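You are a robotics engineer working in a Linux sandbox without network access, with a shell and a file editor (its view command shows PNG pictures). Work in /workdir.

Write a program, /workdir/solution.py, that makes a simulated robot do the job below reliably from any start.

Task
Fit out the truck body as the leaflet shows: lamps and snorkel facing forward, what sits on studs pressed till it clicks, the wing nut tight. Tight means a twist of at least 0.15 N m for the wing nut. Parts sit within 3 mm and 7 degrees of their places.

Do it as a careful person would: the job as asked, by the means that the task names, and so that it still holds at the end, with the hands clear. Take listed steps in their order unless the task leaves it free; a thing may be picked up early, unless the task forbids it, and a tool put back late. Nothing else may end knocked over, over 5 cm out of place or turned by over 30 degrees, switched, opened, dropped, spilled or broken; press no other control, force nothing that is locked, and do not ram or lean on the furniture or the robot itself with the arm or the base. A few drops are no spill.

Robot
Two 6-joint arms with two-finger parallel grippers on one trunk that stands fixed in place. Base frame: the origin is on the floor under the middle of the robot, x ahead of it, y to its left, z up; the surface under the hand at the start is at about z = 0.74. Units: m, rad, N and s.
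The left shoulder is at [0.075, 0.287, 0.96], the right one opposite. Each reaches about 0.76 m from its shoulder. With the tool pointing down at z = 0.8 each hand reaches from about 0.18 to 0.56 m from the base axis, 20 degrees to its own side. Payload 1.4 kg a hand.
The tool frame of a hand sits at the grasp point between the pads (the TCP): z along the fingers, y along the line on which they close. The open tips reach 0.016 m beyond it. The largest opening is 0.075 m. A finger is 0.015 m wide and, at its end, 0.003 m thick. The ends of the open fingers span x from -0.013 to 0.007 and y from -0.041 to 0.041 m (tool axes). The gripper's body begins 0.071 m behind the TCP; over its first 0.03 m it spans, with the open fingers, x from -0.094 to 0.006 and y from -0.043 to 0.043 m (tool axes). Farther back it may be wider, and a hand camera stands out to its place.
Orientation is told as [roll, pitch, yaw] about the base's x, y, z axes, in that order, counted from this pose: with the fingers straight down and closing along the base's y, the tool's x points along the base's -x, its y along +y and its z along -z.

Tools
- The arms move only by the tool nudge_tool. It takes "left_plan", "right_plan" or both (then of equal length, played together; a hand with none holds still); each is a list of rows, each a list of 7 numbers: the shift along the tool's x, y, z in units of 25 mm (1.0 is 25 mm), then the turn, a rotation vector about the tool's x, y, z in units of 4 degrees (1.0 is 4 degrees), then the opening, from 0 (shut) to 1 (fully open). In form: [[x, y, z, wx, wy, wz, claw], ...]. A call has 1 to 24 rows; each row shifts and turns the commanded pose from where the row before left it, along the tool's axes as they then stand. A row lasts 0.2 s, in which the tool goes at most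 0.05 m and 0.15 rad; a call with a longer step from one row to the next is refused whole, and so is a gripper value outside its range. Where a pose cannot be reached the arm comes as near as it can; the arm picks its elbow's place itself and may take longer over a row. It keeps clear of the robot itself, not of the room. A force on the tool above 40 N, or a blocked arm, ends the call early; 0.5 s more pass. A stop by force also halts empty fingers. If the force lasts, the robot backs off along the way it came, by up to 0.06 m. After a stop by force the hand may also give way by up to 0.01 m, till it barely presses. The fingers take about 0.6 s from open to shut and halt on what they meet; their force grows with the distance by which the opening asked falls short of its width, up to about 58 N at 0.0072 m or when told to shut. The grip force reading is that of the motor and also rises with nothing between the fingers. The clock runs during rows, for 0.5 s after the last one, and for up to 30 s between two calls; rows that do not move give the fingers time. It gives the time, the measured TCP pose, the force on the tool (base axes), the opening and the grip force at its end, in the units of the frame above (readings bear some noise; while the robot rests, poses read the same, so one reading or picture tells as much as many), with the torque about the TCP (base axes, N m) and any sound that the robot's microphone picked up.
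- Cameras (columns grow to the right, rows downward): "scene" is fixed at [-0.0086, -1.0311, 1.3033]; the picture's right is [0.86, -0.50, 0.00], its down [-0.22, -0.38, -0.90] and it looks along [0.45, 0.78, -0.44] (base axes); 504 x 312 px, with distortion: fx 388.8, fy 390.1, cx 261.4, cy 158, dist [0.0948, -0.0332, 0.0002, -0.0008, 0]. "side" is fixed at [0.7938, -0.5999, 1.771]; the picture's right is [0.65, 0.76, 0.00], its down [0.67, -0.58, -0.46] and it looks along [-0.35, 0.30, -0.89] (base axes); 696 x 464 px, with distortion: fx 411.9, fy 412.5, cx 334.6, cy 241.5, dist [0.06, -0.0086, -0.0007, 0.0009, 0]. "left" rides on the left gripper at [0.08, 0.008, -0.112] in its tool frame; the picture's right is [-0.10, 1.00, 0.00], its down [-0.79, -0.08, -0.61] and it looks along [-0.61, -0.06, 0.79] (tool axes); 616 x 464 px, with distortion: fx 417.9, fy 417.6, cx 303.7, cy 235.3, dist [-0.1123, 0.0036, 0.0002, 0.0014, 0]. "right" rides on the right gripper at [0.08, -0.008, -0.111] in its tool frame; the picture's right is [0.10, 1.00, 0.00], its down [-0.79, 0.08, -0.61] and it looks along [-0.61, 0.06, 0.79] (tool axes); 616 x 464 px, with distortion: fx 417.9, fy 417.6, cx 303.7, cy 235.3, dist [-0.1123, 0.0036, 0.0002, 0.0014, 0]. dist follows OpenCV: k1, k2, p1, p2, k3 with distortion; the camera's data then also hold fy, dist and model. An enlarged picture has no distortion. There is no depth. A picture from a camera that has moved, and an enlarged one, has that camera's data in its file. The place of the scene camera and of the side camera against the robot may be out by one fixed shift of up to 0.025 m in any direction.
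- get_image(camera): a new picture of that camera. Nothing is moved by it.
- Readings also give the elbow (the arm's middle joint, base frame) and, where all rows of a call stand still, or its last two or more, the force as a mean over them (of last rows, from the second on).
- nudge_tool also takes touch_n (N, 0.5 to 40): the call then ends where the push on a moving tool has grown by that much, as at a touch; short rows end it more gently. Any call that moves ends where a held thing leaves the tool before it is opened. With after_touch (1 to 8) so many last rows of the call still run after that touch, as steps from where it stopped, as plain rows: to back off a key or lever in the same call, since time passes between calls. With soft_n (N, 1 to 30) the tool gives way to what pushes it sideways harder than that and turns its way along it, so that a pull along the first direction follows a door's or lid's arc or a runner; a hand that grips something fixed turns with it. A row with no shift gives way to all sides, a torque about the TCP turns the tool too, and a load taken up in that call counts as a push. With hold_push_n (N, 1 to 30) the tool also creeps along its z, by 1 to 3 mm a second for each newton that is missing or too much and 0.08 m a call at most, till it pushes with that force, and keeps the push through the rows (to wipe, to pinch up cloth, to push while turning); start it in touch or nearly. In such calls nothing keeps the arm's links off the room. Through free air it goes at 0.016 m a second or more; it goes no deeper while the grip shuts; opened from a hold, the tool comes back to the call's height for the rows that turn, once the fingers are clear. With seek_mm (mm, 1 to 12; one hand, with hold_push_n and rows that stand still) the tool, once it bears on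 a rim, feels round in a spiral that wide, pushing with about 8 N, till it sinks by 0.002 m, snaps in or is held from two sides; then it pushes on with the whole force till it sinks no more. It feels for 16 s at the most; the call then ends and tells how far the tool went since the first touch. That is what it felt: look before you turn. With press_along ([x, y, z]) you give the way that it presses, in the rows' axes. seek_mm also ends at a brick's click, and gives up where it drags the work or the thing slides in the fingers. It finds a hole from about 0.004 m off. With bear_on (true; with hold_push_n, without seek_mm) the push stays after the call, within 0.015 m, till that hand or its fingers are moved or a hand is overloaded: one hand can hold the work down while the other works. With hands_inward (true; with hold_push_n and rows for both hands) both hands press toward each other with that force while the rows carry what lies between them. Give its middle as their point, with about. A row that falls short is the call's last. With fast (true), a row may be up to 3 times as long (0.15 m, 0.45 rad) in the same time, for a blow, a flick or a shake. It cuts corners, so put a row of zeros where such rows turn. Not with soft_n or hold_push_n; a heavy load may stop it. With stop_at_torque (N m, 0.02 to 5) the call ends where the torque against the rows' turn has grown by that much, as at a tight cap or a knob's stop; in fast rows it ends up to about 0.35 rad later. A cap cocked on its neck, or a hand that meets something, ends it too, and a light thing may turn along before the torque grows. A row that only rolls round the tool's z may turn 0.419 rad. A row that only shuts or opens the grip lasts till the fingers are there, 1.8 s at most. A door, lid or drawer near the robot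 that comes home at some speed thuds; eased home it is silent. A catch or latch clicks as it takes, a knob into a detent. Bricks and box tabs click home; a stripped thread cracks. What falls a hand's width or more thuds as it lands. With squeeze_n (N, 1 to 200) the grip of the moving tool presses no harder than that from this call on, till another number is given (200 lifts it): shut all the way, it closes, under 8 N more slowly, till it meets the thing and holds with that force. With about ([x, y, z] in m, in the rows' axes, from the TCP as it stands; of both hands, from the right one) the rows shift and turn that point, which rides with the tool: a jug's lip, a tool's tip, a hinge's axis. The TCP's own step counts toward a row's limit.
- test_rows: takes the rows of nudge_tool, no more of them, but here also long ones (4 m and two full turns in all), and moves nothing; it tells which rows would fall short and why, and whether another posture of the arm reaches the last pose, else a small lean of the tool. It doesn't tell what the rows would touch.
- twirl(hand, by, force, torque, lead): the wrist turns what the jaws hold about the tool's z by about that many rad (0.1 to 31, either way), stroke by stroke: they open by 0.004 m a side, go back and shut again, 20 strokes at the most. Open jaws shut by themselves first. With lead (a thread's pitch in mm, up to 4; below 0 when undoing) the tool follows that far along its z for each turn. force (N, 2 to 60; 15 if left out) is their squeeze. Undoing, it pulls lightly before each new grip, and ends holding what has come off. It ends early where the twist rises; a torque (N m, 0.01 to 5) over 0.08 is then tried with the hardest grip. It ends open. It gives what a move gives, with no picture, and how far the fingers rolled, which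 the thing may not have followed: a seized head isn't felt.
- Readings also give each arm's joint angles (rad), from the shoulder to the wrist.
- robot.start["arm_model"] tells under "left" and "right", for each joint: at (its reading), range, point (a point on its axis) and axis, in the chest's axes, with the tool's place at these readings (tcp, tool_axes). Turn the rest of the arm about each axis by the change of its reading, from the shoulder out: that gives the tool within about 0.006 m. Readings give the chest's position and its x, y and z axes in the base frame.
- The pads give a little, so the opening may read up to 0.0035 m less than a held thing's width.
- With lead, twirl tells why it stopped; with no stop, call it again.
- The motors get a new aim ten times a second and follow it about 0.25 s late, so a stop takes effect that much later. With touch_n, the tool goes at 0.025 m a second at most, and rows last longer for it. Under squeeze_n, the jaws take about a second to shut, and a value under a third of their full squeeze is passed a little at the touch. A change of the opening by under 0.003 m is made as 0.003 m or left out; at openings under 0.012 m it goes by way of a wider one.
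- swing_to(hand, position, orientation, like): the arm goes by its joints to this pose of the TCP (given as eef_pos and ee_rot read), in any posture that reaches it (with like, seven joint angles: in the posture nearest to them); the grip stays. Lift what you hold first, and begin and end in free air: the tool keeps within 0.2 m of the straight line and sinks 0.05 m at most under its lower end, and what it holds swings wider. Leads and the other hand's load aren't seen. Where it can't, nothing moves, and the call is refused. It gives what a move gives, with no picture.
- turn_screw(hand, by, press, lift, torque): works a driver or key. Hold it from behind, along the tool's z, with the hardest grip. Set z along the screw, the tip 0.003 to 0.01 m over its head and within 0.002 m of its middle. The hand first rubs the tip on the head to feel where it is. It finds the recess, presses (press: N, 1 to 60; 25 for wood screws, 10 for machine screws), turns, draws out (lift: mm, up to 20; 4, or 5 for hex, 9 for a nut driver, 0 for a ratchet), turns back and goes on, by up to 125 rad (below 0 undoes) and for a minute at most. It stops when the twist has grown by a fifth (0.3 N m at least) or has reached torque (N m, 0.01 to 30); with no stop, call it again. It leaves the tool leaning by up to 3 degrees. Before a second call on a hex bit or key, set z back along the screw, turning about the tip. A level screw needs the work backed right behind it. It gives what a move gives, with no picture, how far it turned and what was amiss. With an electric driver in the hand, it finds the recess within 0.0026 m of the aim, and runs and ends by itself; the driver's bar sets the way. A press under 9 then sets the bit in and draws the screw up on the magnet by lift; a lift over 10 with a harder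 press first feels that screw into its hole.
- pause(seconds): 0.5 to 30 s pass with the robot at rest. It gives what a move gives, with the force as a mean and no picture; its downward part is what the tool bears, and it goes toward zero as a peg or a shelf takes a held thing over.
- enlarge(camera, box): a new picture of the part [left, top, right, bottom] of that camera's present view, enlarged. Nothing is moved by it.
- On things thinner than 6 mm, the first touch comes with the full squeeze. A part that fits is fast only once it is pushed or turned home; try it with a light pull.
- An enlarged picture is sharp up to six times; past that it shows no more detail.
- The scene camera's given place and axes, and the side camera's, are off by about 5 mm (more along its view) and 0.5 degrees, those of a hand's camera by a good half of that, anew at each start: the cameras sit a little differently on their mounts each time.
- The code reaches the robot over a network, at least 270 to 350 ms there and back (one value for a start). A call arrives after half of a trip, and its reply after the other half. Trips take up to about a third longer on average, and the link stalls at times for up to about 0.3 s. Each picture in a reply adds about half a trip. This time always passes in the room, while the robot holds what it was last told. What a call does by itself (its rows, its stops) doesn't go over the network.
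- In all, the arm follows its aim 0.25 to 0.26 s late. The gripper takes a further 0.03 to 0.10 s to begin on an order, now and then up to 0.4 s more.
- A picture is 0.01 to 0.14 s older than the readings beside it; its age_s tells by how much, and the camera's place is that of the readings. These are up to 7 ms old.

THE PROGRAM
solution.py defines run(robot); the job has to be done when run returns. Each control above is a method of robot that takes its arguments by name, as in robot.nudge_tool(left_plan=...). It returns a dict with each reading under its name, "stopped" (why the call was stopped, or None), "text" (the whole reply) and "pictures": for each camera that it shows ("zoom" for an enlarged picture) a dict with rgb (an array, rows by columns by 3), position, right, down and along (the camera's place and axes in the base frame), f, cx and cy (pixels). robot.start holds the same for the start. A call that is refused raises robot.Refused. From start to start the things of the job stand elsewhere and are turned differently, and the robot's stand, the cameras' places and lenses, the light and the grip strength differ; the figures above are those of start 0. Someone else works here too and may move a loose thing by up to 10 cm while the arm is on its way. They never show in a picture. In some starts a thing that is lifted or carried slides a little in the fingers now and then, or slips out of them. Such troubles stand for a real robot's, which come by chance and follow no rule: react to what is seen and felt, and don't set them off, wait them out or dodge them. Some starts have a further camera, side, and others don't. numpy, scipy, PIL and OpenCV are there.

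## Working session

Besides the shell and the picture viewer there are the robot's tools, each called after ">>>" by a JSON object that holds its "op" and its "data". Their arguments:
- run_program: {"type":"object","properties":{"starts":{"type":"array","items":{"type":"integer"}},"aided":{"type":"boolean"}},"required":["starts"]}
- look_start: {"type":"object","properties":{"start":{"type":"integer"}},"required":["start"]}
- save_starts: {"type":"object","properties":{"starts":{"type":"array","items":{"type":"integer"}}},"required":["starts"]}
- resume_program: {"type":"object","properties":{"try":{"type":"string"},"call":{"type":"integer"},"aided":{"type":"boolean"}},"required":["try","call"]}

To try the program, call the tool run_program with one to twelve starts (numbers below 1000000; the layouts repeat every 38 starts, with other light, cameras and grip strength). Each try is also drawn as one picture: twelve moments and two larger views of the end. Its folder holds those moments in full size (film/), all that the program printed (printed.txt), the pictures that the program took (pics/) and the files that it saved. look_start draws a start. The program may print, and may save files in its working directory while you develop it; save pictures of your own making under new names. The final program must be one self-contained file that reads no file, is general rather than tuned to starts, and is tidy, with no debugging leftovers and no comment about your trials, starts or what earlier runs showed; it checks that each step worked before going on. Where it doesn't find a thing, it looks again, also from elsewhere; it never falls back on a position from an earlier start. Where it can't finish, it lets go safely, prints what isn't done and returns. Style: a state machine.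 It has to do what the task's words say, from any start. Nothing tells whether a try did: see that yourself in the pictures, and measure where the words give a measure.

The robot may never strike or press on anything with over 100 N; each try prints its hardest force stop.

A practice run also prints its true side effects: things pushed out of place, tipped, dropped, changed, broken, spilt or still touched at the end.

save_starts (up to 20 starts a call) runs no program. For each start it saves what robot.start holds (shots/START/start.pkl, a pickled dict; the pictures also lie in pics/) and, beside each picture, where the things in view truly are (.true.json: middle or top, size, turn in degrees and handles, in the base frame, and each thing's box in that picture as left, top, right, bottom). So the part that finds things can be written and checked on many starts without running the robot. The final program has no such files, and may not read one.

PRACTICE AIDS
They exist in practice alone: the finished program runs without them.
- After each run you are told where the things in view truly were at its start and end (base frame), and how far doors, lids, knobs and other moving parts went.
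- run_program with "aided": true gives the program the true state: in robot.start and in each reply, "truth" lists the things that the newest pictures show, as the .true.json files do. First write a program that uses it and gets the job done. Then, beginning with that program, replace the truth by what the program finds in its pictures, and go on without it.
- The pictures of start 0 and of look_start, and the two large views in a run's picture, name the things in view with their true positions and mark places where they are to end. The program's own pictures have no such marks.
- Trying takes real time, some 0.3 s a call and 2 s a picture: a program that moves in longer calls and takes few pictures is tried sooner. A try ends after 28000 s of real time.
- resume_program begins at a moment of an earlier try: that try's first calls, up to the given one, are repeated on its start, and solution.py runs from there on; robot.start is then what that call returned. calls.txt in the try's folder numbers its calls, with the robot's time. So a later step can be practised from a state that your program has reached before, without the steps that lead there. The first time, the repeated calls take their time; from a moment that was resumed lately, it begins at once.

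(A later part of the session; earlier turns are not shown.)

```bash
cd /workdir; cat src/k_job.py; cat src/j_hands.py
```

```text
# ---------------------------------------------------------------- the job, as a state machine: each state returns the next

PATIENCE = 8  # troubles after which a step is given up


class Job:
    def __init__(self, robot, world):
        self.world, self.driver = world, Driver(robot, world)
        self.surveyor, self.planner = Surveyor(self.driver), Planner(world)
        self.hands = Handler(self.surveyor)
        self.steps, self.fitted, self.failures = list(JOB), {}, collections.Counter()
        self.step = self.move = self.aim = self.berth = None
        self.heard = np.inf  # the clicks that there had been when the present part came to its base
        self.chores, self.trail = [], []  # things to be put aside, and where the truck has been

    def run(self, state):
        while state is not None:
            try:
                state = state()
            except Trouble as trouble:
                log('TROUBLE', state.__name__, trouble)  # dev
                state = self.note(trouble)

    def note(self, trouble):
        """Keeps in mind what went wrong, so that the next try differs."""
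        if isinstance(trouble, Astray):
            self.world.lose(trouble.thing)
        elif self.aim is not None:
            self.planner.shunned.append((self.move.arm, self.aim @ self.move.grasp.tool))
        self.failures[self.step] += 0.5 if isinstance(trouble, Astray) else 1
        self.aim = None
        return self.recover if self.failures[self.step] < 2 * PATIENCE else self.finish

    @property
    def truck(self):
        if not self.world.named('truck'):
            raise Trouble('the truck was not found')
        return self.world.named('truck')[0]

    @property
    def clicked(self):
        return self.driver.clicks > self.heard

    def due(self, step):
        below = {'nut': 'tyre'}.get(step.name, step.base)
        ready = below == 'truck' or any(done.name == below for done in self.fitted)
        return ready and step not in self.fitted and self.failures[step] < PATIENCE

    def survey(self):
        self.surveyor.survey()
        for thing in self.world.things:
            thing.home = thing.pose
        return self.choose

    def choose(self):
        keep(self)  # dev
        left = [step for step in self.steps if self.due(step)]
        if not left:
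            return self.tidy
        self.step = 'berth'
        if self.berth is None and self.failures[self.step] < PATIENCE:
            ahead = [step for step in self.steps[self.steps.index(left[0]):] if step not in self.fitted]
            self.berth, self.chores = self.planner.berth(self.truck, ahead, 1 + self.failures[left[0]] / 2)
            log('BERTH', self.truck.pose[:2, 3], self.berth[:2, 3], [thing.name for thing in self.chores])  # dev
        if self.berth is not None and (self.chores or apart(self.truck.pose, self.berth, 0.02, 6 * DEG)):
            return self.clear
        self.step, self.planner.reserved = left[0], []
        things = [thing for thing in self.world.named(self.step.name) if thing not in self.fitted.values()]
        if not things or not self.world.named(self.step.base):
            raise Trouble(f'no {self.step.name} was found')
        if self.step.name == 'nut' and on_post(things[0], self.truck):
            return self.screw
        self.move = self.planner.bring(things, seats_of(self.step), self.world.named(self.step.base)[0])
        return self.fetch

    def clear(self):
        """Takes the next thing out of the truck's way, or else goes on to tow it."""
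        self.planner.reserved = self.planner.lane(self.truck, self.berth)
        if not self.chores:
            return self.tow
        thing = self.chores.pop(0)
        self.planner.stubborn[thing] += 1
        self.move = self.planner.aside(thing, self.berth)
        return self.fetch

    def tow(self):
        self.move = move = self.planner.tow(self.truck, self.berth)
        self.aim, self.berth = move.thing.pose, None
        self.trail += [move.thing.pose] * (self.step != 'tidy')
        self.driver.park(self.driver.other(move.arm))
        self.hands.take(move.arm, move.thing, move.grasp)
        self.hands.tow(move.arm, move.thing, move.place)
        return self.choose

    def fetch(self):
        move = self.move
        rise = 0.02 + (move.thing.parent is not None) * move.thing.kind.entry * MM
        self.world.relabel(move.thing, move.twin)
        self.aim = move.thing.pose
        self.hands.take(move.arm, move.thing, move.grasp)
        move.origin = move.thing.pose if move.thing.parent is None else None
        self.hands.lift(move.arm, move.thing, move.grasp, rise)
        return self.put_down if move.base is None else self.fit

    def put_down(self):
        self.aim = self.move.place
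        self.hands.put_down(self.move.arm, self.move.place, self.move.grasp.rough)
        self.planner.stubborn[self.move.thing] = 0
        return self.choose

    def fit(self):
        """Sets the held part on its studs and presses it, or lowers it into its holder, and lets go."""
        arm, thing, base, seat = self.move.arm, self.move.thing, self.move.base, self.move.place
        log('FIT', thing.name, arm.hand, 'lean', lean(base.pose @ seat @ inv(thing.local)) / DEG, 'q', arm.posture(base.pose @ seat @ inv(thing.local))[0])  # dev
        self.aim = base.pose @ seat
        self.hands.approach(arm, base, seat)
        self.heard = self.driver.clicks
        for attempt in range(7):
            done = self.hands.enter(arm, base, seat, attempt)
            if done and not self.clicked and thing.name not in ('rack', 'nut'):
                done = self.hands.sink(arm, base, seat) if thing.kind.crown is None else self.hands.press(arm, thing.foot) or self.hands.seated(arm, base, seat)
            if done or self.clicked:
                log('ENTERED', thing.name, attempt)  # dev
                return self.leave
            self.hands.withdraw(arm, base, seat)
        raise Trouble(f'the {thing.name} did not go into its place')

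    def leave(self):
        if self.move.arm.held is not None:
            self.hands.ease(self.move.arm)
            self.hands.release(self.move.arm, self.move.base)
        return self.check

    def check(self):
        """Sees that a part sits in its place, and presses it with the fingertips if it has not clicked yet."""
        arm, thing, base, seat = self.move.arm, self.move.thing, self.move.base, self.move.place
        self.aim = None
        for _ in range(4):
            seen = self.hands.sees(arm, thing, (2, 4))
            if seen is False and self.surveyor.has_shifted(self.truck, False):
                seen = self.hands.sees(arm, thing, (2, 4))
            beside, above, tilt = thing.misfit(base.pose @ seat)
            log('LEFT', thing.name, seen, self.clicked, step_of(inv(seat) @ thing.local) * UNITS, truly(thing))  # dev
            if not self.clicked and seen is False:
                raise Astray(thing)
            if thing.name == 'nut' and on_post(thing, base):
                return self.screw
            if not self.clicked and (beside > 4 * MM or tilt > 12 * DEG or (thing.kind.crown is None and above > 3 * MM)):
                raise Trouble(f'the {thing.name} does not sit in its place')
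            if self.clicked or thing.kind.crown is None:
                self.world.fuse(base, thing, seat, inv(spread_of(0.6, (0.5, 0.5, 0.5 if thing.kind.folds < 3 else 90))))
                self.fitted[self.step], self.heard, self.berth = thing, np.inf, None if thing.name == 'tyre' else self.berth
                return self.choose
            arm, tool = self.planner.poke(thing)
            self.hands.poke(arm, thing, tool)
            self.planner.shunned.append((arm, thing.pose @ tool))
        raise Trouble(f'the {thing.name} did not click')

    def screw(self):
        """Turns the nut that sits on its post till it is tight."""
        nut, truck = self.world.named('nut')[0], self.truck
        cost, arm, tool, angle = self.planner.strokes(truck.pose @ seats_of(self.step)[0], self.world.obstacles(nut))
        log('SCREW', cost, arm.hand, 'lean', lean(tool) / DEG, 'stroke', angle / DEG)  # dev
        keep(self, 'nut')  # dev
        if not np.isfinite(cost):
            raise Trouble('no hand can turn the nut')
        self.planner.shunned.append((arm, tool))
        self.hands.screw(arm, nut, inv(truck.pose) @ tool, angle)
        self.fitted[self.step] = nut
        return self.choose

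    def recover(self):
        if self.clicked and self.move.arm.held is not None:
            return self.leave
        for arm in self.world.arms.values():
            self.hands.retreat(arm)
            if arm.held is not None:
                self.hands.put_down(arm, self.planner.way_out(self.move), self.move.grasp.rough, True)
        if self.clicked:
            return self.check
        self.heard, self.berth = np.inf, None
        return self.search

    def search(self):
        if self.surveyor.missing():
            self.surveyor.search()
        return self.choose

    def tidy(self):
        """Brings the truck, and then the pallet, back to where they stood."""
        self.step, truck = 'tidy', self.truck
        if apart(truck.pose, truck.home, 0.038, 20 * DEG):
            berths = sorted((shift(way * 0.015 * X) @ truck.home for way in (-1, 0, 1)), key=lambda berth: abs(berth[0, 3] - 0.52))
            self.trail = [berth for berth in self.trail if apart(berth, truck.pose, 0.03, 10 * DEG) and apart(berth, truck.home, 0.03, 10 * DEG)]
            self.berth = min(berths + self.trail, key=lambda berth: len(self.planner.in_lane(truck, berth)))
            self.chores = self.planner.in_lane(truck, self.berth)
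            return self.clear
        self.planner.reserved = []
        for pallet in self.world.named('pallet'):
            if all(apart(pallet.pose, home, 0.04, 26 * DEG) for home in pallet.home @ pallet.kind.twins):
                self.move = self.planner.homeward(pallet)
                return self.fetch
        return self.finish

    def finish(self):
        """Lets go, takes the hands clear and tells what is not done."""
        for arm in self.world.arms.values():
            with contextlib.suppress(Trouble):
                if arm.held is not None:
                    self.hands.release(arm, None)
                self.driver.park(arm)
        undone = [step.name for step in self.steps if step not in self.fitted]
        print('Not fitted: ' + ', '.join(undone) if undone else 'Everything is fitted.')


def run(robot):
    job = Job(robot, World(robot.start))
    job.run(job.survey)


# ---------------------------------------------------------------- taking, leaving and fitting things

TOUCH = 3.0   # N, with which a thing is set down or slid about
PRESS = 24.0  # N, with which it is pressed home
TOW = 7.5     # N, with which the truck slides
HEAVIEST = 6  # N, more than any part weighs
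TIGHT = 0.45  # N m, at which the wrist finds the nut tight, whatever its own friction takes
STROKES = 22  # more half turns than its thread is long
LONGEST_TOW = np.array([0.025, 0.025, 0, 0, 0, 0.12])  # how much further the hand may aim when the truck lags


class Handler:
    def __init__(self, surveyor):
        self.surveyor, self.driver, self.world, self.random = surveyor, surveyor.driver, surveyor.world, surveyor.random

    def go(self, arm, *tools):
        """Travels to the first of some tool poses that is within reach."""
        postures, margins = arm.posture(np.array(tools))
        good = np.flatnonzero((margins > 0.03) | (margins == margins.max()) & (margins > 0))
        if not len(good):
            raise Trouble(f'the {arm.hand} arm cannot reach there')
        self.driver.travel(arm, postures[good[0]])

    def watch(self, arm, things, *zoom):
        return self.surveyor.look(self.world.cameras[arm.hand], things, *zoom)

    def sees(self, arm, thing, leeway):
        """Whether the hand's camera shows a thing where it should be, or within some leeway (mm, degrees). None if it is hidden."""
        things = [thing] + ([thing.parent] if isinstance(thing.parent, Thing) else [])
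        seen = self.watch(arm, things, thing.middle, max(1.5 * thing.solid.radius, 0.03), thing).get(thing)
        if seen is False:
            self.world.doubt(thing, spread_about(thing.pose, thing.middle, *leeway))
            seen = self.watch(arm, things, thing.middle, 1.5 * thing.solid.radius + 0.02).get(thing)
        return seen

    def confirm(self, arm, thing, leeway=((3, 3, 0.5), (1, 1, 8))):
        if self.sees(arm, thing, leeway) is False:
            raise Astray(thing)

    def opening_for(self, thing, grasp):
        """As wide as the neighbours allow."""
        widers = np.array([6, 9, 13, 18, 24]) * MM
        rooms = clearance(sweeps(thing.pose @ grasp.tool, grasp.width + widers), self.world.obstacles(), TABLE_Z - MM, 0.01)
        return np.clip(grasp.width + widers[(rooms + 0.05 * widers).argmax()], 0.013, OPEN)

    def take(self, arm, thing, grasp):
        """Shuts the fingers on a thing."""
        def goal(back):
            return thing.pose @ grasp.tool @ shift(-back * Z)
        log('TAKE', thing.name, arm.hand, grasp.pinch.point, grasp.pinch.axis, 'lean', lean(goal(0)) / DEG, 'q', arm.posture(goal(0))[0])  # dev
        opening = self.opening_for(thing, grasp)
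        self.driver.grip(arm, min(opening, arm.opening))
        self.go(arm, goal(BACK_OFF))
        self.driver.grip(arm, opening)
        self.watch(arm, self.world.things)
        self.confirm(arm, thing)
        if thing.name == 'snorkel':
            self.surveyor.check_facing(self.world.cameras[arm.hand], thing)
        for back, within, pace in ((0.017, 1.5 * MM, 0.008), (0, 0.8 * MM, 0.005)):
            self.driver.glide(arm, goal(back), pace=pace)
            self.confirm(arm, thing)
            self.driver.settle(arm, goal(back), yardstick(arm.pose, [carry(arm.pose, 0.012 * Z)], tilt=0.02), within * (1 + (thing.name == 'truck')), 5)
        if grasp.pinch.skims:
            self.land(arm, carry(arm.pose, 0.016 * Z), (placed(arm.pose, hand_balls(arm.width)) @ (0, 0, 1, -1)).min() - thing.bottom)
        self.driver.grip(arm, 0)
        log('  shut', arm.width / MM, 'of', grasp.width / MM, self.driver.reply[arm.hand + '_finger_force'], step_of(inv(goal(0)) @ arm.pose) * UNITS)  # dev
        if not (arm.width > 1.5 * MM if grasp.rough else -min(4.5 * MM, 0.7 * grasp.width) < arm.width - grasp.width < 3 * MM):
            self.world.doubt(thing, lying_spread(thing.solid, thing.pose, 5, 10))
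            raise Trouble(f'the fingers missed the {thing.name}')
        arm.hold = arm.width

    def lift(self, arm, thing, grasp, height):
        """Lifts what the fingers have shut on, and sees how it lies in them."""
        start, base = arm.pose, thing.parent
        self.world.hand_over(thing, arm)
        arm.held = thing
        if not grasp.rough:
            about = adjoint(inv(thing.local) @ shift(carry(thing.local, np.multiply(grasp.pinch.point, MM))))
< truncated lines 301-341 >
...ead + 0.5 * miss).clip(-LONGEST_TOW, LONGEST_TOW)
            log('  tow', miss * UNITS, lead * UNITS, arm.force, truly(truck))  # dev
        self.ease(arm)
        self.back_off(arm)
        self.world.lay(truck, self.world.cameras[arm.hand])
        self.confirm(arm, truck)

    def bearings(self, arm, point):
        """How a point on the hand moves for a turn of the shoulder that lowers it, of the trunk, and of the wrist as it slides on."""
        points, axes, _ = chain(arm.hand, arm.q)
        ways = np.cross(axes, point - points)
        wrist = np.sign(ways[3, 2])
        return ways[1], ways[0], wrist * (ways[3] - ways[1] * ways[3, 2] / ways[1, 2]), wrist

    def land(self, arm, point, drop, force=TOUCH):
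        """Lowers a point on the hand by the shoulder till it bears on something."""
        shoulder = np.eye(6)[1]
        start = arm.q + arm.leads(arm.q, shoulder)
        touch = start - shoulder * max(drop, 0) / self.bearings(arm, point)[0][2]
        push = self.driver.offsets(arm, -force * Z, point)
        self.driver.bear(arm, [start, touch] + [touch + share * push for share in (0.25, 0.5, 0.75, 1, 1)])

    def ease(self, arm):
        """Takes all force off what the hand touches."""
        self.driver.play(arm, np.linspace(arm.aim, arm.q + arm.leads(arm.q, 0), 3)[1:])

    def put_down(self, arm, place, rough, insist=False):
        thing = arm.held

        def goal(height):
            return shift(height * Z) @ place @ inv(thing.local)
        log('PUT', thing.name, place[:3, 3], 'lean', lean(goal(0)) / DEG)  # dev
        self.go(arm, goal(0.04), goal(0.02))
        self.watch(arm, [one for one in self.world.things if one is not thing])
        if not rough:
            self.sees(arm, thing, (4, 12))
        if arm.emptied:
            raise Trouble(f'the {thing.name} has slipped out of the fingers')
        self.driver.glide(arm, goal(0.005), pace=0.007)
        self.driver.settle(arm, goal(0.005), yardstick(arm.pose, [thing.middle], 0.3 * np.eye(3), 0.05), 1.2 * MM, 3)
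        floor = carry(place, thing.solid.corners)[:, 2].min()
        self.land(arm, carry(arm.pose, 0.01 * Z), thing.bottom - floor, 2)
        log('  landed', (carry(thing.pose, thing.solid.corners)[:, 2].min() - TABLE_Z) / MM, step_of(inv(place) @ thing.pose) * UNITS)  # dev
        self.ease(arm)
        if not (rough or insist) and thing.bottom > floor + 6 * MM:
            raise Trouble(f'something is in the way of the {thing.name}')
        self.release(arm, None)
        self.world.lay(thing, self.world.cameras[arm.hand], floor)
        self.confirm(arm, thing, ((6, 6, 0.3), (1, 1, 20)))

    def retreat(self, arm):
        """Gets a hand out into free air. What has slipped from it is lost."""
        if arm.held is not None and arm.emptied:
            self.world.lose(arm.held)
            arm.held = None
        if self.driver.room(arm, arm.q[None], self.driver.bulk(arm), self.world.obstacles(arm), False)[0] < 0.01:
            self.ease(arm)
            if arm.held is None and arm.opening == 0:
                self.driver.grip(arm, max(arm.width + 8 * MM, 0.013))
            ways = [shift(0.025 * Z) @ arm.pose, arm.pose @ shift(-0.03 * Z)]
            self.driver.glide(arm, ways[arm.held is None], free=False)

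    # -------- on the truck

    def study(self, arm):
        """Looks closely at the held thing and at what is on the truck."""
        thing, truck = arm.held, self.world.named('truck')[0]
        things = [one for one in self.world.things if one is thing or one.rides_on(truck)]
        middle = carry(thing.pose, thing.solid.middle * (1, 1, 0.3))
        if self.watch(arm, things, middle, max(1.4 * thing.solid.radius, 0.05)).get(thing) is False:
            self.check_hold(arm)

    def approach(self, arm, base, seat):
        """Brings the held thing over its seat, and makes sure of it and of the truck."""
        thing, truck = arm.held, self.world.named('truck')[0]
        self.world.doubt(truck, lying_spread(truck.solid, truck.pose, 0.4, 0.1, 0))
        for _ in range(2):
            tool = base.pose @ shift(thing.kind.entry * MM * Z) @ seat @ inv(thing.local)
            self.go(arm, *[shift(height * Z) @ tool for height in (0.04, 0.03, 0.02, 0.012)])
            self.world.doubt(thing, spread_of(0.3, 0.5))
            seen = self.watch(arm, self.world.things)
            if any(seen[one] for one in seen if one.rides_on(truck)) or not self.surveyor.has_shifted(truck, seen.get(truck) is False):
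                break
        self.check_hold(arm)

    def hover(self, arm, base, seat, short, above=3.5 * MM):
        """Brings the held thing to where the shoulder alone will lower it onto its studs, or some way short of them."""
        thing = arm.held
        for attempt in range(4):
            down, _, onward, _ = self.bearings(arm, thing.foot)
            way = down / down[2]
            goal = shift(above * way - short * unit(onward)) @ base.pose @ shift(thing.kind.entry * MM * Z) @ seat @ inv(thing.local)
            rows = yardstick(arm.pose, thing.kind.feet(thing.pose), np.eye(3) - np.outer(way, Z) + 0.2 * np.outer(Z, Z), 0.025)
            miss = norm(rows @ step_of(inv(arm.pose) @ goal))
            log('  hover', miss / MM, step_of(inv(base.pose @ seat) @ thing.pose) * UNITS, np.sqrt(np.diag(self.world.spread_between(base, thing))) * UNITS)  # dev
            if attempt and miss < (0.6 + 0.3 * attempt) * MM:
                return
            if gap(arm.pose, goal)[0] > 6 * MM and attempt < 2:
                self.driver.glide(arm, goal, pace=0.007)
            else:
                self.driver.settle(arm, goal, rows, 0.6 * MM, 5)
            self.study(arm)

    def feel(self, arm, centre, reach):
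        """Sweeps the held thing from side to side on top of its studs, creeping on. True once it has dropped onto them or is held by them."""
        point = first = arm.held.foot
        drag, urge, swing, caught = 0.35 * TOUCH, 0.014, reach + 1.5 * MM, 0
        for side in SIDES * 6:
            _, sideways, onward, wrist = self.bearings(arm, point)
            across, q = side * unit(sideways), arm.q.copy()
            q[0] += side * ((centre - point) @ across + swing) / norm(sideways)
            q[3] += wrist * urge
            lead = self.driver.offsets(arm, drag * across, point).clip((-1, -1, -1, -1, -0.015, -0.01), (1, 1, 1, 1, 0.015, 0.01))
            aim = q + arm.leads(q, np.array([side, 1, 0, 0, 0, 0])) + lead + self.driver.offsets(arm, -TOUCH * Z, point)
            self.driver.bear(arm, [arm.aim + share * (aim - arm.aim) for share in (0.6, 0.75, 0.9, 1)])
            before, point = point, arm.held.foot
            log('   feel', (point - centre) @ unit(sideways) / MM, (point - centre) @ unit(onward) / MM, 'drag', drag, 'urge', urge / MM, 'sunk', (first - point)[2] / MM)  # dev
            caught = (caught + 1) * (drag > 0.65 * TOUCH and (point - before) @ across < 5 * MM)
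            if first[2] - point[2] > 2.8 * MM or caught == 3:
                return True
            if (point - centre) @ unit(onward) > reach or abs((point - centre) @ across) > swing + 4 * MM:
                break
            drag = np.clip(drag + 0.1 * (swing - (point - centre) @ across) / MM, 0, 0.8 * TOUCH)
            urge = np.clip(urge + 0.8 * (0.8 * MM - (point - before) @ unit(onward)) / norm(onward), -0.02, 0.06)
        return False

    def press(self, arm, point):
        """Pushes straight down on a point, harder and harder till there is a click, and eases off again."""
        rest, each = arm.q + arm.leads(arm.q, np.eye(6)[1]), self.driver.offsets(arm, -Z, point)
        forces = np.linspace(0, 1.35 * PRESS, 60)
        leads = norm(forward(arm.hand, rest + forces[:, None] * each)[:, :3, 3] - arm.read[:3, 3], axis=1)
        most, clicks = np.interp(LONGEST_LEAD, leads, forces), self.driver.clicks
        for forces in ((0.25, 0.5, 0.7, 0.85, 1, 1), (1.1, 1.2, 1.35, 1.35)):
            going = self.driver.play(arm, [rest + min(share * PRESS, most) * each for share in forces])
            log('  press', min(forces[-1] * PRESS, most), 'F', arm.force, 'clicks', self.driver.clicks - clicks)  # dev
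            if self.driver.clicks > clicks or not going or most <= PRESS:
                break
        self.driver.play(arm, np.linspace(arm.aim, rest, 5)[1:])
        self.ease(arm)
        return self.driver.clicks > clicks

    def sink(self, arm, base, seat):
        """Lowers a thing that has found its holder or post to the bottom."""
        thing = arm.held
        for enough in (2, 3, 4, 5):
            height = (inv(base.pose @ seat) @ thing.pose)[2, 3]
            log('  sink', height / MM)  # dev
            if height < enough * MM:
                return True
            if height > 6 * MM:
                self.driver.glide(arm, shift(-(height - 3 * MM) * Z) @ arm.pose, pace=0.006, free=False)
            self.land(arm, thing.foot, min(height, 4 * MM))
        return False

    def enter(self, arm, base, seat, attempt):
        """Sets the held thing on its studs, or in its holder, once. False if it stayed on top or went beside them."""
        thing, entry = arm.held, arm.held.kind.entry * MM

        def height():
            return (thing.foot - thing.kind.feet(base.pose @ seat).mean(0))[2]
        self.hover(arm, base, seat, (0, 1, 2, 0, 3, -1)[attempt % 6] * MM)
        self.land(arm, thing.foot, height() - entry)
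        log('  landed', step_of(inv(base.pose @ seat) @ thing.pose) * UNITS, 'F', arm.force)  # dev
        centre = thing.kind.feet(base.pose @ seat).mean(0)
        sunk = height() < entry - 3.2 * MM or self.feel(arm, centre, (2.5 + 0.3 * attempt) * MM) or height() < entry - 2.4 * MM
        return sunk and norm((thing.foot - centre)[:2]) < 5 * MM

    def seated(self, arm, base, seat):
        """Whether the camera shows the held thing some way down on its studs."""
        self.world.doubt(arm.held, spread_of(1, 2))
        self.study(arm)
        beside, above, tilt = arm.held.misfit(base.pose @ seat)
        log('  seated?', beside / MM, above / MM, tilt / DEG)  # dev
        return beside < 4 * MM and above < (arm.held.kind.entry - 2.2) * MM and tilt < 8 * DEG

    def withdraw(self, arm, base, seat):
        rise = (arm.held.kind.entry + 7) * MM - (inv(base.pose @ seat) @ arm.held.pose)[2, 3]
        self.ease(arm)
        self.driver.glide(arm, shift(max(rise, 5 * MM) * Z) @ arm.pose, free=False)
        self.world.doubt(arm.held, spread_of(0.3, 0.7))
        self.study(arm)

    def poke(self, arm, thing, tool):
        """Presses a thing that sits on its studs home with the shut fingertips."""
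        def goal(height):
            return shift(height * Z) @ thing.pose @ tool
        log('POKE', thing.name, arm.hand, 'lean', lean(goal(0)) / DEG)  # dev
        self.driver.grip(arm, 0)
        self.go(arm, goal(0.03), goal(0.02))
        self.watch(arm, self.world.things)
        self.driver.glide(arm, goal(0.005), pace=0.006)
        self.sees(arm, thing, (1, 2))
        tip = carry(arm.pose, 0.016 * Z)
        self.driver.settle(arm, goal(0.004), yardstick(arm.pose, [tip], np.diag((1, 1, 0.2))), 1.0 * MM, 5)
        self.land(arm, carry(arm.pose, 0.016 * Z), (arm.pose - goal(0))[2, 3] + 1.5 * MM)
        self.press(arm, carry(arm.pose, 0.016 * Z))
        self.world.doubt(thing, spread_of(1, 1))
        self.driver.glide(arm, shift(0.025 * Z) @ arm.pose, free=False)

    def stroke(self, arm, tool, post, angle, push):
        """Turns the nut by an angle, in two halves. False if it resists."""
        for done in (0, angle / 2):
            if arm.moment[2] > 0.8 * TIGHT or not self.driver.wind(arm, wound(tool, post, done), post, angle / 2, push, stop_at_torque=0.85 * TIGHT):
                return False
        return arm.moment[2] < 0.8 * TIGHT

    def tighten(self, arm, post):
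        """Twists the nut on bit by bit. True once the wrist feels it stand firm."""
        for _ in range(5):
            self.driver.wind(arm, arm.pose, post, 3 * DEG)
            log('   tighten', 'M', arm.moment, 'F', arm.force, 'w', arm.width / MM)  # dev
            if arm.moment[2] > TIGHT:
                return arm.width > 3 * MM
        return False

    def spot(self, arm, nut, height):
        """Sees how the nut is turned after a stroke: mostly it is in line with the fingers."""
        truck, seat = nut.parent, seats_of(JOB[-1])[0]
        for turn in heading_of(inv(truck.pose) @ arm.pose) + np.radians((105, 135, 165, 195, 225, 255)):
            self.world.put(nut, truck, pose(rot_z(turn), np.r_[seat[:2, 3], height]), spread_of((0.4, 0.4, 0.8), (1, 1, 12)))
            if self.sees(arm, nut, (1, 15)) is not False:
                return
        raise Astray(nut)

    def screw(self, arm, nut, start, angle):
        """Strokes the nut on by its hub, each time from the same pose on the truck. The shutting fingers line its wings up."""
        truck, seat = nut.parent, seats_of(JOB[-1])[0]

        def tool():
            return shift(max(nut.misfit(truck.pose @ seat)[1] - 3 * MM, 0) * Z) @ truck.pose @ start
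        self.driver.grip(arm, (WINGS.width + 7) * MM)
        self.go(arm, *[shift(height * Z) @ tool() for height in (0.045, 0.03, 0.022)])
        self.watch(arm, self.world.things)
        self.driver.glide(arm, shift(0.018 * Z) @ tool(), pace=0.008)
        self.confirm(arm, nut)
        self.driver.glide(arm, tool(), pace=0.005)
        for count in range(STROKES):
            self.sees(arm, nut, (2, 15))
            self.driver.settle(arm, tool(), yardstick(arm.pose, [carry(arm.pose, 0.012 * Z)], np.diag((1, 1, 0.9)), 0.008), 1.3 * MM, 3)
            post = carry(truck.pose, seat[:3, 3])
            self.driver.grip(arm, 0)
            width = arm.width  # dev
            free = self.stroke(arm, tool(), post, angle, TOUCH / (1 + count))
            log('  stroke', count, free, 'M', arm.moment, 'F', arm.force, 'w', width / MM, arm.width / MM, 'turned', (heading_of(start) - heading_of(inv(truck.pose) @ arm.pose)) / DEG % 360)  # dev
            tight = not free and self.tighten(arm, post)
            self.ease(arm)
            self.driver.grip(arm, (WINGS.width + 7) * MM)
            self.spot(arm, nut, max(nut.local[2, 3] - 0.5 * MM, seat[2, 3]))
            log('    nut', np.array(nut.misfit(truck.pose @ seat)) / (MM, MM, DEG), (heading_of(nut.local) - heading_of(inv(truck.pose) @ arm.pose)) / DEG % 180 - 90)  # dev
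            arm.adrift = True
            self.driver.anchor(arm)
            if tight and nut.misfit(truck.pose @ seat)[1] < 3 * MM:
                keep(_LOG['job'], 'tight')  # dev
                return self.driver.glide(arm, shift(0.03 * Z) @ arm.pose, free=False)
            back = (heading_of(start) - heading_of(inv(truck.pose) @ arm.pose) + 1) % (2 * np.pi) - 1
            self.driver.wind(arm, wound(tool(), post, back), post, -back)
        raise Trouble('the nut did not get tight')
```

```bash
cd /workdir; cat src/d_arm.py; cat src/g_motion.py
```

```text
# ---------------------------------------------------------------- the arms (all functions take stacks of postures or poses)

HANDS = ('left', 'right')
SHOULDERS = {'left': np.array([0.06, 0.3, 0.96]), 'right': np.array([0.06, -0.3, 0.96])}
OFFSET, UPPER_ARM, FOREARM, BEND, WRIST = 0.02, 0.264, 0.25224, 0.2402, 0.074
TOOL = np.array([0.0442, 0, 0.166])
DOWN = np.diag([-1.0, 1, -1])
LOWEST = np.array([-1.9, -1.536, 0.5, -1.536, 0.035, -2.059])
HIGHEST = np.array([1.9, 2.059, 3.054, 1.536, 3.107, 2.059])
STIFFNESS = np.array([80.0, 80, 80, 10, 10, 10])
LONGEST_LEAD = 0.097  # an arm that trails its command by more counts as blocked
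OPEN = 0.075


def turns(axis, angles):
    matrices = np.zeros(np.shape(angles) + (3, 3))
    a, b = (axis + 1) % 3, (axis + 2) % 3
    matrices[..., axis, axis] = 1
    matrices[..., a, a] = matrices[..., b, b] = np.cos(angles)
    matrices[..., b, a], matrices[..., a, b] = np.sin(angles), -np.sin(angles)
    return matrices


def poses(rotations, positions):
    matrices = np.zeros(np.broadcast_shapes(np.shape(rotations)[:-2], np.shape(positions)[:-1]) + (4, 4))
    matrices[..., :3, :3], matrices[..., :3, 3], matrices[..., 3, 3] = rotations, positions, 1
    return matrices


def chain(hand, q):
    """A point on each joint's axis, the axes, and the tool's pose."""
    base = turns(2, q[..., 0])
    links = [base @ turns(1, angle) for angle in (q[..., 1], q[..., 1] + q[..., 2] - BEND, q[..., 1:4].sum(-1))]
    points = [SHOULDERS[hand] + OFFSET * base[..., 0]]
    for link, length in zip(links, (UPPER_ARM, FOREARM, WRIST)):
        points.append(points[-1] + length * link[..., 2])
    tool = links[2] @ turns(0, q[..., 4] - np.pi / 2) @ turns(2, q[..., 5])
    points = [points[0] - OFFSET * base[..., 0]] + points + points[-1:]
    axes = [base[..., 2], base[..., 1], base[..., 1], base[..., 1], links[2][..., 0], tool[..., 2]]
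    return np.stack(points, -2), np.stack(axes, -2), poses(tool, points[-1] + tool @ TOOL)


def forward(hand, q):
    return chain(hand, np.asarray(q, float))[2]


def jacobian(hand, q):
    """The tool's step in its own axes for a turn of each joint."""
    points, axes, tool = chain(hand, q)
    return np.hstack([np.cross(axes, tool[:3, 3] - points) @ tool[:3, :3], axes @ tool[:3, :3]]).T


def backward(hand, tool):
    """The posture for a tool pose, and how far its joints are from their limits (below 0: out of reach)."""
    wrist = tool[..., :3, 3] - tool[..., :3, :3] @ TOOL - SHOULDERS[hand]
    swivel = np.arctan2(wrist[..., 1], wrist[..., 0])
    local = turns(2, -swivel) @ tool[..., :3, :3]
    sway = np.arccos(local[..., 1, 2].clip(-1, 1))
    pitch = (np.arctan2(local[..., 0, 2], local[..., 2, 2]) + 1) % (2 * np.pi) - 1
    roll = np.arctan2(local[..., 1, 0], local[..., 1, 1])
    out = np.hypot(wrist[..., 0], wrist[..., 1]) - OFFSET - WRIST * np.sin(pitch)
    up = wrist[..., 2] - WRIST * np.cos(pitch)
    cosine = (out ** 2 + up ** 2 - UPPER_ARM ** 2 - FOREARM ** 2) / (2 * UPPER_ARM * FOREARM)
    elbow = np.arccos(cosine.clip(-1, 1))
    lean = np.arctan2(out, up) - np.arctan2(FOREARM * np.sin(elbow), UPPER_ARM + FOREARM * np.cos(elbow))
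    q = np.stack([swivel, lean, elbow + BEND, pitch - lean - elbow - BEND, sway, roll], -1)
    return q, slack(q)


def highest(q):
    """The joints' upper limits in a posture: the straighter the elbow is, the less far does the wrist bend."""
    return HIGHEST + np.minimum(1.16 + 0.37 * q[..., 2:3] - HIGHEST[3], 0) * np.eye(6)[3]


def slack(q):
    return np.minimum(q - LOWEST, highest(q) - q).min(-1)


def from_shoulders(points):
    return cdist(points[:, :2], [SHOULDERS[hand][:2] for hand in HANDS])


def read_pose(reply, hand):
    return pose(Rotation.from_euler('xyz', reply[hand + '_ee_rot']).as_matrix() @ DOWN, reply[hand + '_eef_pos'])


def read_posture(reply, hand):
    """The joints' coarse readings (the left arm counts three the other way round), refined by the pose that is read."""
    q = np.delete(reply[hand + '_joint angles'], 2)
    q = q if hand == 'right' else q * (-1, 1, 1, 1, -1, -1) + (0, 0, 0, 0, np.pi, 0)
    weights = np.repeat((7, 1), 3)
    slopes, miss = weights[:, None] * jacobian(hand, q), weights * step_of(inv(forward(hand, q)) @ read_pose(reply, hand))
    return q + np.linalg.solve(slopes.T @ slopes + np.eye(6), slopes.T @ miss)


# ---------------------------------------------------------------- keeping clear

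def finger_rib(z):
    """How far back the finger on the tool's +y side reaches at a height, and how thick it is in front and there (mm)."""
    return [np.interp(z, (-60, 16), ends) for ends in ((-94, -6.2), (26, 2.9), (18, 2.4))]


def finger_balls():
    """Points on its edges and its outer face."""
    points = []
    for z in (16, 12, 8, 3, -2, -8, -15, -23, -31, -40, -50, -60, -74):
        back, thick, thin = finger_rib(z)
        points += [(5.8, 0, z, 0), (back, 0, z, 0), *np.linspace((5.8, thick, z, 0), (back, thin, z, 0), 2 + int((5.8 - back) / 19))]
    return MM * np.array(points)


FINGER_BALLS = finger_balls()
FINGER_FACE = MM * np.float32([(x, 0, z, 0) for z in range(15, -61, -3) for x in np.arange(7, finger_rib(z)[0] - 3, -3)])
PALM_BALLS = MM * np.array([(x, y, -82, 13) for x in (-83, -64, -44, -24, -5) for y in (-36, -12, 12, 36)] +
                           [(-44, 0, z, 32) for z in (-110, -135, -165)] + [(-85, y, -108, 22) for y in (-14, 14)] +
                           [(87, 0, -121, 24), (58, 0, -131, 14), (34, 0, -128, 14), (10, 0, -120, 16)])


def hand_balls(opening):
    fingers = FINGER_BALLS + (0, opening / 2, 0, 0)
    return np.vstack([fingers, fingers * (1, -1, 1, 1), PALM_BALLS])


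def sweeps(tools, openings, sway=0.025):
    """Balls for the space that hands need to get to some poses, with their fingers open so wide and swaying about their tips."""
    balls = np.array([hand_balls(0), hand_balls(1)])
    tips, rim = balls[0, :, 2] > 0.01, (balls[0, :, 3] > 0.02) | (balls[0, :, 3] > 0) & (np.abs(balls[0, :, 1]) > 0.03)
    balls[..., 3] += sway * np.hypot(balls[..., 0], balls[..., 2] - 0.016)
    trail = [balls[:, which] - (0, 0, back * MM, 0) for which, backs in ((tips, (6, 12, 20, 30, 40)), (rim, (14, 28, 40))) for back in backs]
    shut, wide = np.float32(np.hstack([balls] + trail))
    return placed(tools, shut + np.float32(np.minimum(openings, OPEN))[:, None, None] * (wide - shut))


def link_balls(hand, q):
    """Balls along the arm from the middle of the upper arm to the wrist."""
    points, axes, _ = chain(hand, q)
    spots = [points[..., k, :] + share * (points[..., k + 1, :] - points[..., k, :])
             for k, shares in ((1, (0.6, 0.8, 1)), (2, (0.2, 0.4, 0.6, 0.8, 1)), (3, (0.5, 1))) for share in shares]
    spots = np.stack(spots + [points[..., 4, :] - 0.035 * axes[..., 4, :]], -2)
    return np.concatenate([spots, np.full(spots.shape[:-1] + (1,), 0.042)], -1)


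def placed(tools, balls):
    """Sets of balls that ride on poses."""
    turn = np.swapaxes(tools, -1, -2).astype(balls.dtype)
    offset = turn[..., 3:, :].copy()
    turn[..., 3, :3] = offset[..., 3] = 0
    return balls @ turn + offset


class Solid(Shape):
    """A shape with a table of distances from its surface, and with points that stand for that surface."""

    def __init__(self, pieces):
        super().__init__(pieces)
        self.step = step = float(np.clip(self.radius / 100, 0.7 * MM, 2 * MM if len(pieces) > 9 else 6 * MM))
        self.origin, self.half = self.corners.min(0) - 5 * step, self.corners.max(0) - self.middle
        size = np.ceil((self.corners.max(0) - self.origin) / step).astype(int) + 6
        near = np.full(size, np.inf, np.float32)
        for hull in self.hulls:
            low, high = (((end - self.origin) / step).astype(int) for end in (hull.corners.min(0), hull.corners.max(0)))
            cell = tuple(slice(a - 3, b + 5) for a, b in zip(low, high))
            x, y, z = (self.origin[k] + step * index.astype(np.float32) for k, index in enumerate(np.ogrid[cell]))
            near[cell] = np.minimum(near[cell], functools.reduce(np.maximum, (a * x + b * y + d + c * z for a, b, c, d in hull.planes)))
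        far = step * ndimage.distance_transform_edt(near > step / 2)
        self.field = np.where(far > 2 * step, far, np.minimum(near, far + step / 2)).astype(np.float32)
        cloud = np.vstack([self.corners, self.origin + step * np.argwhere(np.abs(near) < step / 2)[::7]])
        cloud = cloud[self.gaps(np.c_[cloud, np.zeros(len(cloud))].T, np.eye(4)) > -step]
        chosen, spread = [], norm(cloud - self.middle, axis=1)
        for _ in range(int(np.clip(self.radius / MM * 1.5, 50, 300))):
            chosen.append(cloud[spread.argmax()])
            spread = np.minimum(spread, norm(cloud - chosen[-1], axis=1))
        self.balls = np.c_[chosen, np.zeros(len(chosen))]

    def gaps(self, balls, place):
        """How far some balls, one in each column, are from the solid at a pose."""
        into = np.float32(place[:3, :3].T / self.step)
        index = into @ balls[:3] - np.float32(into @ place[:3, 3] + self.origin / self.step)[:, None]
        inside = np.minimum(np.maximum(index, 0), np.float32(self.field.shape)[:, None] - 1)
        beyond, value = self.step * np.sqrt(((index - inside) ** 2).sum(0)), self.field[tuple((inside + 0.5).astype(np.intp))]
        close = np.flatnonzero(np.abs(np.maximum(value, beyond) - balls[3]) < 3 * self.step)
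        value[close] = ndimage.map_coordinates(self.field, inside[:, close], order=1)
        return np.where(beyond > 0, np.hypot(value, beyond), value) - balls[3]


def clearance(balls, obstacles, floor=TABLE_Z, enough=0.04):
    """For each set of balls, its least distance from the table and from a list of (solid, pose)."""
    x, y, z, radii = flat = np.ascontiguousarray(balls.reshape(-1, 4).T, np.float32)
    bottoms, places = z - radii, np.array([place for _, place in obstacles]).reshape(-1, 4, 4)
    boxes = np.array([(solid.middle, solid.half) for solid, _ in obstacles]).reshape(-1, 2, 3)
    middles = (places[:, :3, :3] * boxes[:, :1]).sum(2) + places[:, :3, 3]
    halves = (np.abs(places[:, :3, :3]) * boxes[:, 1:]).sum(2) + enough
    low, high = flat.min(1, initial=9), flat.max(1, initial=-9)
    least = np.minimum(bottoms - floor, enough)
    for k in np.flatnonzero(((middles + halves > low[:3] - high[3]) & (middles - halves < high[:3] + high[3])).all(1)):
        middle, half = middles[k].tolist(), halves[k].tolist()
        near = np.flatnonzero((bottoms < middle[2] + half[2]) & (np.abs(y - middle[1]) - radii < half[1]))
        near = near[np.abs(x[near] - middle[0]) - radii[near] < half[0]]
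        if len(near):
            least[near] = np.minimum(least[near], obstacles[k][0].gaps(flat[:, near], places[k]))
    return least.reshape(balls.shape[:-1]).min(-1).astype(float)


# ---------------------------------------------------------------- moving the soft arms

LEVERS = np.array([0.45, 0.45, 0.4, 0.24, 0.17, 0.08])  # about how far each joint is from the fingertips
SCATTER = spread_of(0.55, 0.1)  # of what the tool makes of a command
SHY_BALLS = np.vstack([hand_balls(0.05)[:-len(PALM_BALLS):5] + (0, 0, 0, 0.008), PALM_BALLS[:-4] + (0, 0, 0, 0.022),
                       PALM_BALLS[-4:] + (0, 0, 0, 0.004)])
SUBSETS = np.array(list(itertools.product((0, 1), repeat=6)))[1:]


class Trouble(Exception):
    """A step did not go as planned."""


class Astray(Trouble):
    def __init__(self, thing):
        super().__init__(f'the {thing.name} is not where it was')
        self.thing = thing


def yardstick(tool, points, weights=np.eye(3), tilt=0.012):
    """Rows that turn a small step of the tool into the weighted lengths by which it misses at some points."""
    rotation = tool[:3, :3]
    rows = [weights @ np.c_[rotation, -skew(point - tool[:3, 3]) @ rotation] / np.sqrt(len(points)) for point in points]
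    return np.vstack(rows + [np.c_[np.zeros((3, 3)), tilt * rotation]])


def shyness(tools):
    """How much further than it insists the robot is from its own body, at some tool poses as read."""
    return clearance(placed(tools, SHY_BALLS), [STAND], 0)


def eased(rows):
    """Shares of a way that starts and ends gently, for a way that would take so many rows at an even pace."""
    count = 2 + int(1.3 * rows)
    return (1 - np.cos(np.pi * np.arange(1, count + 1) / count))[:, None] / 2


def wound(tool, point, angle):
    """A pose turned clockwise about the upright line through a point."""
    return poses(turns(2, -angle), point) @ shift(-point) @ tool


class Driver:
    """Carries out motions, keeping the world up to date."""

    def __init__(self, robot, world):
        self.robot, self.world, self.reply, self.clicks = robot, world, robot.start, 0
        self.random = np.random.default_rng(0)

    def call(self, control, **arguments):
        try:
            self.reply = getattr(self.robot, control)(**arguments)
        except self.robot.Refused as refusal:
            raise Trouble(f'{control} was refused: {refusal}')
        self.world.note(self.reply)
        self.clicks += sum(line.count('snap') + line.count('click') for line in self.reply['text'].splitlines() if line.startswith('heard'))
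        trace(self, control, arguments)  # dev
        return self.reply

    def picture(self, camera, around=None, radius=0.0):
        """A view from a camera, enlarged about a point if one is given; None if that point is not in its picture."""
        if around is None:
            view = camera.view(self.robot.get_image(camera=camera.name)['pictures'][camera.name])
        else:
            point = carry(inv(camera.pose), around)
            centre = camera.pixels(point)
            if point[2] < 0.03 or (centre < 0).any() or (centre > camera.size).any():
                return None
            half = camera.size / 2 * np.clip(2 * radius * camera.lens['f'] / point[2] / camera.size[1], 1 / 6, 1)
            centre = centre.clip(half, camera.size - half)
            box = [float(value) for value in (*(centre - half), *(centre + half))]
            view = camera.view(self.robot.enlarge(camera=camera.name, box=box)['pictures']['zoom'])
        self.world.expose(view)
        return view

    def anchor(self, arm):
        """Gives the arm a known aim again. Only in free air."""
        if arm.adrift:
            arm.aim, arm.adrift = arm.q + arm.leads(arm.q, 0), False
            tool = forward(arm.hand, arm.aim)
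            self.call('swing_to', hand=arm.hand, position=tool[:3, 3].tolist(), like=list(self.reply[arm.hand + '_joint angles']),
                      orientation=Rotation.from_matrix(tool[:3, :3] @ DOWN).as_euler('xyz').tolist())

    def play(self, arm, aims, **options):
        """Sends the joints' aims as rows, one for every 0.2 s. False if the arm was stopped on the way."""
        rows = []
        for aim in aims:
            whole = step_of(inv(forward(arm.hand, arm.aim)) @ forward(arm.hand, aim))
            between = forward(arm.hand, np.linspace(arm.aim, aim, 2 + int(max(norm(whole[:3]) / 0.04, norm(whole[3:]) / 0.12))))
            rows += [np.r_[step_of(inv(a) @ b) / np.repeat((0.025, 4 * DEG), 3), arm.opening / OPEN] for a, b in zip(between, between[1:])]
            arm.aim = aim
        for first in range(0, len(rows), 24):
            if self.call('nudge_tool', **{arm.hand + '_plan': np.array(rows[first:first + 24]).tolist()}, **options)['stopped']:
                arm.aim, arm.adrift = arm.q, True
                return False
        return True

    def bear(self, arm, aims):
        if not self.play(arm, aims):
            raise Trouble(f'the {arm.hand} arm was stopped')

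    def grip(self, arm, opening):
        if min(opening, OPEN) != arm.opening:
            arm.opening = min(opening, OPEN)
            self.play(arm, [arm.aim] * (2 + int(abs(opening - arm.width) / 0.025)))

    def move(self, arm, postures, free=True):
        """Goes through closely spaced postures, and ends with an aim at which the joints are at ease."""
        (aims, ways), end = arm.aims(postures), postures[-1]
        self.bear(arm, aims + [aims[-1], aims[-1], end + arm.leads(end, 0)])
        if free and gap(arm.read, forward(arm.hand, end))[0] > 0.012:
            log('  adrift', (end - arm.q) / MM)  # dev
            arm.adrift = True
        elif free:
            arm.learn(end, ways)

    def wind(self, arm, tool, point, angle, push=0.0, **options):
        """Winds the tool on from a pose about a point, pushing down there. False if it is stopped."""
        postures = arm.posture(wound(tool, point, angle * eased(abs(angle) / 0.15)[:, 0]))[0]
        points, axes, _ = chain(arm.hand, postures)
        aims = np.array(arm.aims(postures)[0]) - push * np.cross(axes, point - points)[..., 2] / STIFFNESS
        return self.play(arm, [*aims, aims[-1]], **options)

    def follow(self, arm, postures, pace=0.025):
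        """Goes through postures, halting at each."""
        path = [arm.q]
        for q in postures:
            step = q - path[-1]
            path += list(path[-1] + eased(np.abs(step * np.maximum(LEVERS, 0.2)).max() / pace) * step * (np.abs(step) > 0.002))
        self.move(arm, path[1:])

    def glide(self, arm, *tools, pace=0.012, free=True):
        """Takes the tool along straight lines through some poses."""
        path, at = [arm.q], arm.pose
        for tool in tools:
            step = np.r_[tool[:3, 3] - at[:3, 3], vector_of(tool[:3, :3] @ at[:3, :3].T)]
            postures, margins = arm.posture(displaced(at, eased(max(norm(step[:3]), 0.2 * norm(step[3:])) / pace) * step))
            if margins[-1] < -0.03 and free:
                raise Trouble(f'the {arm.hand} arm cannot reach that far')
            postures = postures[:max(1, (margins > (-0.03 if free else min(slack(arm.q), 0) - 0.01)).sum())]
            postures = postures.clip(LOWEST, highest(postures))
            path += list(np.where(np.abs(postures - path[-1]).max(0) > 0.002, postures, path[-1]))
            at = tool
        self.move(arm, path[1:], free)

    def trim(self, arm, goal, rows):
        """One small step toward a tool pose, by only those joints that are worth their scatter."""
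        wanted, steering = rows @ step_of(inv(arm.pose) @ goal), jacobian(arm.hand, arm.q)
        slopes = rows @ steering
        used, scatter = slopes * SUBSETS[:, None], np.linalg.solve(steering, np.sqrt(SCATTER))
        normal = np.swapaxes(used, 1, 2) @ used + np.diag((0.07 * norm(slopes, axis=0)) ** 2 + 1e-9)
        steps = np.linalg.solve(normal, (wanted @ used)[..., None])[..., 0]
        strays = 0.7 * ((used @ scatter) ** 2).sum((1, 2)) + 0.3 * ((used * norm(scatter, axis=1)) ** 2).sum((1, 2))
        step, before = steps[(((steps @ slopes.T - wanted) ** 2).sum(1) + 0.3 * strays).argmin()], arm.q
        self.move(arm, [arm.q + step])
        log('    trim', norm(wanted) / MM, (step / MM).round(), ((arm.q - before) / MM).round())  # dev

    def settle(self, arm, goal, rows, within, tries=8):
        """Trims till the tool is near enough to a pose by a yardstick, and tells how near it is."""
        for attempt in range(tries + 1):
            miss = norm(rows @ step_of(inv(arm.pose) @ goal))
            if miss < within * (1 + attempt / tries) or attempt == tries:
                log('  settled', attempt, miss / MM)  # dev
                if miss > within + 5 * MM:
                    arm.adrift = True
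                    raise Trouble(f'the {arm.hand} arm does not get where it should')
                return miss
            self.trim(arm, goal, rows)

    def offsets(self, arm, force, point, torque=np.zeros(3)):
        """How far the joints' aims must lead for the tool to put a force and a torque on something at a point."""
        tool = arm.pose
        wrench = np.r_[force @ tool[:3, :3], (torque + np.cross(point - tool[:3, 3], force)) @ tool[:3, :3]]
        return jacobian(arm.hand, arm.q).T @ wrench / STIFFNESS

    # -------- ways through free air

    def bulk(self, arm):
        """Balls in the tool's axes for the hand and for what it carries."""
        carried = [placed(inv(arm.pose) @ thing.pose, thing.solid.balls) for thing in self.world.things if thing.rides_on(arm)]
        return np.vstack([hand_balls(max(arm.width, arm.opening))] + carried)

    def other(self, arm):
        return next(one for one in self.world.arms.values() if one is not arm)

    def elbow_room(self, arm, postures, balls):
        """The clearance from the other arm in each of a stack of postures."""
        mine = np.concatenate([placed(arm.tool(postures), balls[::5]), link_balls(arm.hand, postures)], 1)
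        theirs = self.other(arm).balls()[::-2]
        apart = cdist(mine[..., :3].reshape(-1, 3), theirs[:, :3]) - theirs[:, 3]
        return (apart.min(1).reshape(mine.shape[:2]) - mine[..., 3]).min(1) - 0.03

    def room(self, arm, postures, balls, obstacles, others=True):
        """The clearance of the tool's balls and of the arm's links in each of a stack of postures."""
        least = np.min([clearance(placed(arm.tool(postures), balls), obstacles), clearance(link_balls(arm.hand, postures), obstacles[:-1]),
                        shyness(forward(arm.hand, postures)) + 0.012], 0)
        return np.minimum(least, self.elbow_room(arm, postures, balls)) if others else least

    def waypoints(self, arm, ends):
        """Postures over and behind two postures, between them, and high over the table."""
        tools, random = forward(arm.hand, ends), self.random
        escapes = np.vstack([shift(up * Z) @ tools @ shift(-back * Z) for up in (0, 0.025, 0.06, 0.11, 0.17) for back in (0, 0.03, 0.07) if up or back])
        tools = np.repeat(tools, 40, 0)
        inward = (SHOULDERS[arm.hand] - tools[:, :3, 3]) * (1, 1, 0)
        tools[:, :3, 3] += random.uniform(0.02, 0.28, (80, 1)) * Z + random.uniform(-0.15, 0.5, (80, 1)) * inward + random.normal(0, 0.02, (80, 3))
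        mixed = ends[0] + random.uniform(0, 1, (60, 1)) * (ends[1] - ends[0]) + random.normal((0, -0.35, -0.1, 0, 0, 0), 0.3, (60, 6))
        high = [(end[0], *bends, *(end[4:] + share * ((np.pi / 2, 0) - end[4:])))
                for end in ends for share in (0, 0.7) for bends in ((-0.2, 1.9, 1.1), (0.2, 1.4, 1.1), (-0.4, 1.9, 0.6))]
        postures = np.vstack([backward(arm.hand, np.vstack([escapes, tools]))[0], mixed, high]).clip(LOWEST + 0.04)
        return postures.clip(None, highest(postures) - 0.04)

    def perils(self, arm, postures, obstacles):
        """How bad a fall of the held thing would be in each of some postures: from high up, onto something, out of reach or off the table."""
        points = forward(arm.hand, postures.reshape(-1, 6))[:, :3, 3]
        below = clearance(np.c_[points[:, :2], np.tile((TABLE_Z + 0.06, 0), (len(points), 1))][:, None], obstacles, 0)
        perils = (points[:, 2] - TABLE_Z) / 0.1 + 2 * (below < 0.025) + np.clip((from_shoulders(points).min(1) - 0.48) / 0.03, 0, 5)
        return (perils + np.clip((0.06 - self.world.inland(points)) / 0.015, 0, 6)).reshape(postures.shape[:-1])

    def route(self, arm, goal, margin):
        """Postures that lead to a goal posture through free air, or None."""
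        def cramped(postures):
            needed = np.minimum(tight, 0.7 * tight) - 0.001 + 6 * margin * cdist(postures * LEVERS, ends * LEVERS)
            return self.room(arm, postures, balls, obstacles) < needed.min(1).clip(None, margin)
        balls, obstacles, ends = self.bulk(arm), self.world.obstacles(arm), np.array([arm.q, goal])
        tight, nodes = self.room(arm, ends, balls, obstacles), self.waypoints(arm, ends)
        nodes = np.vstack([ends, nodes[~cramped(nodes)]])
        spans = cdist(nodes * LEVERS, nodes * LEVERS)
        lengths, checked = spans + 0.06, set()
        if arm.held is not None:
            perils = self.perils(arm, 0.75 * nodes + 0.25 * nodes[:, None], obstacles)
            lengths = spans * (1 + perils + perils.T) / 5 + 0.06
        for _ in range(100):
            before = dijkstra(lengths, indices=0, return_predecessors=True)[1]
            if before[1] < 0:
                return None
            way = [1]
            while way[0]:
                way.insert(0, before[way[0]])
            fresh = [pair for pair in zip(way, way[1:]) if pair not in checked]
            if not fresh:
                return nodes[way[1:]]
            a, b = fresh[0]
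            checked.add((a, b))
            postures = np.linspace(nodes[a], nodes[b], 8 + int(spans[a, b] / 0.012))
            for away in cdist(postures[cramped(postures)][::10] * LEVERS, nodes * LEVERS):  # legs that pass close by may be blocked too
                lengths += 0.1 * np.exp(-((away + away[:, None]) ** 2 - spans ** 2) / 0.25 ** 2) * np.outer(away > 0.04, away > 0.04)
                lengths[a, b] = lengths[b, a] = np.inf
        return None

    def parking(self, arm):
        return np.array([np.sign(SHOULDERS[arm.hand][1]) * 0.9, -0.2, 1.6, 1.2, np.pi / 2, 0])

    def park(self, arm):
        if norm(arm.q - self.parking(arm)) > 0.2:
            self.travel(arm, self.parking(arm))

    def travel(self, arm, goal):
        """Takes an arm to a posture, with the other one out of its way, the slower the narrower the way is."""
        other = self.other(arm)
        way = self.route(arm, goal, 0.022) if self.elbow_room(arm, goal[None], self.bulk(arm))[0] > 0.035 else None
        if way is None and norm(other.q - self.parking(other)) > 0.2:
            with contextlib.suppress(Trouble):
                self.thread(other, self.parking(other))
        self.thread(arm, goal, way)
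        if arm.adrift:
            self.thread(arm, goal)

    def thread(self, arm, goal, way=None):
        for margin, pace in ((0.022, 0.03 if arm.held is None else 0.022), (0.011, 0.015), (0.005, 0.01)):
            way = self.route(arm, goal, margin) if way is None else way
            if way is not None:
                self.anchor(arm)
                return self.follow(arm, way, pace)
        raise Trouble(f'no free way for the {arm.hand} arm')
```

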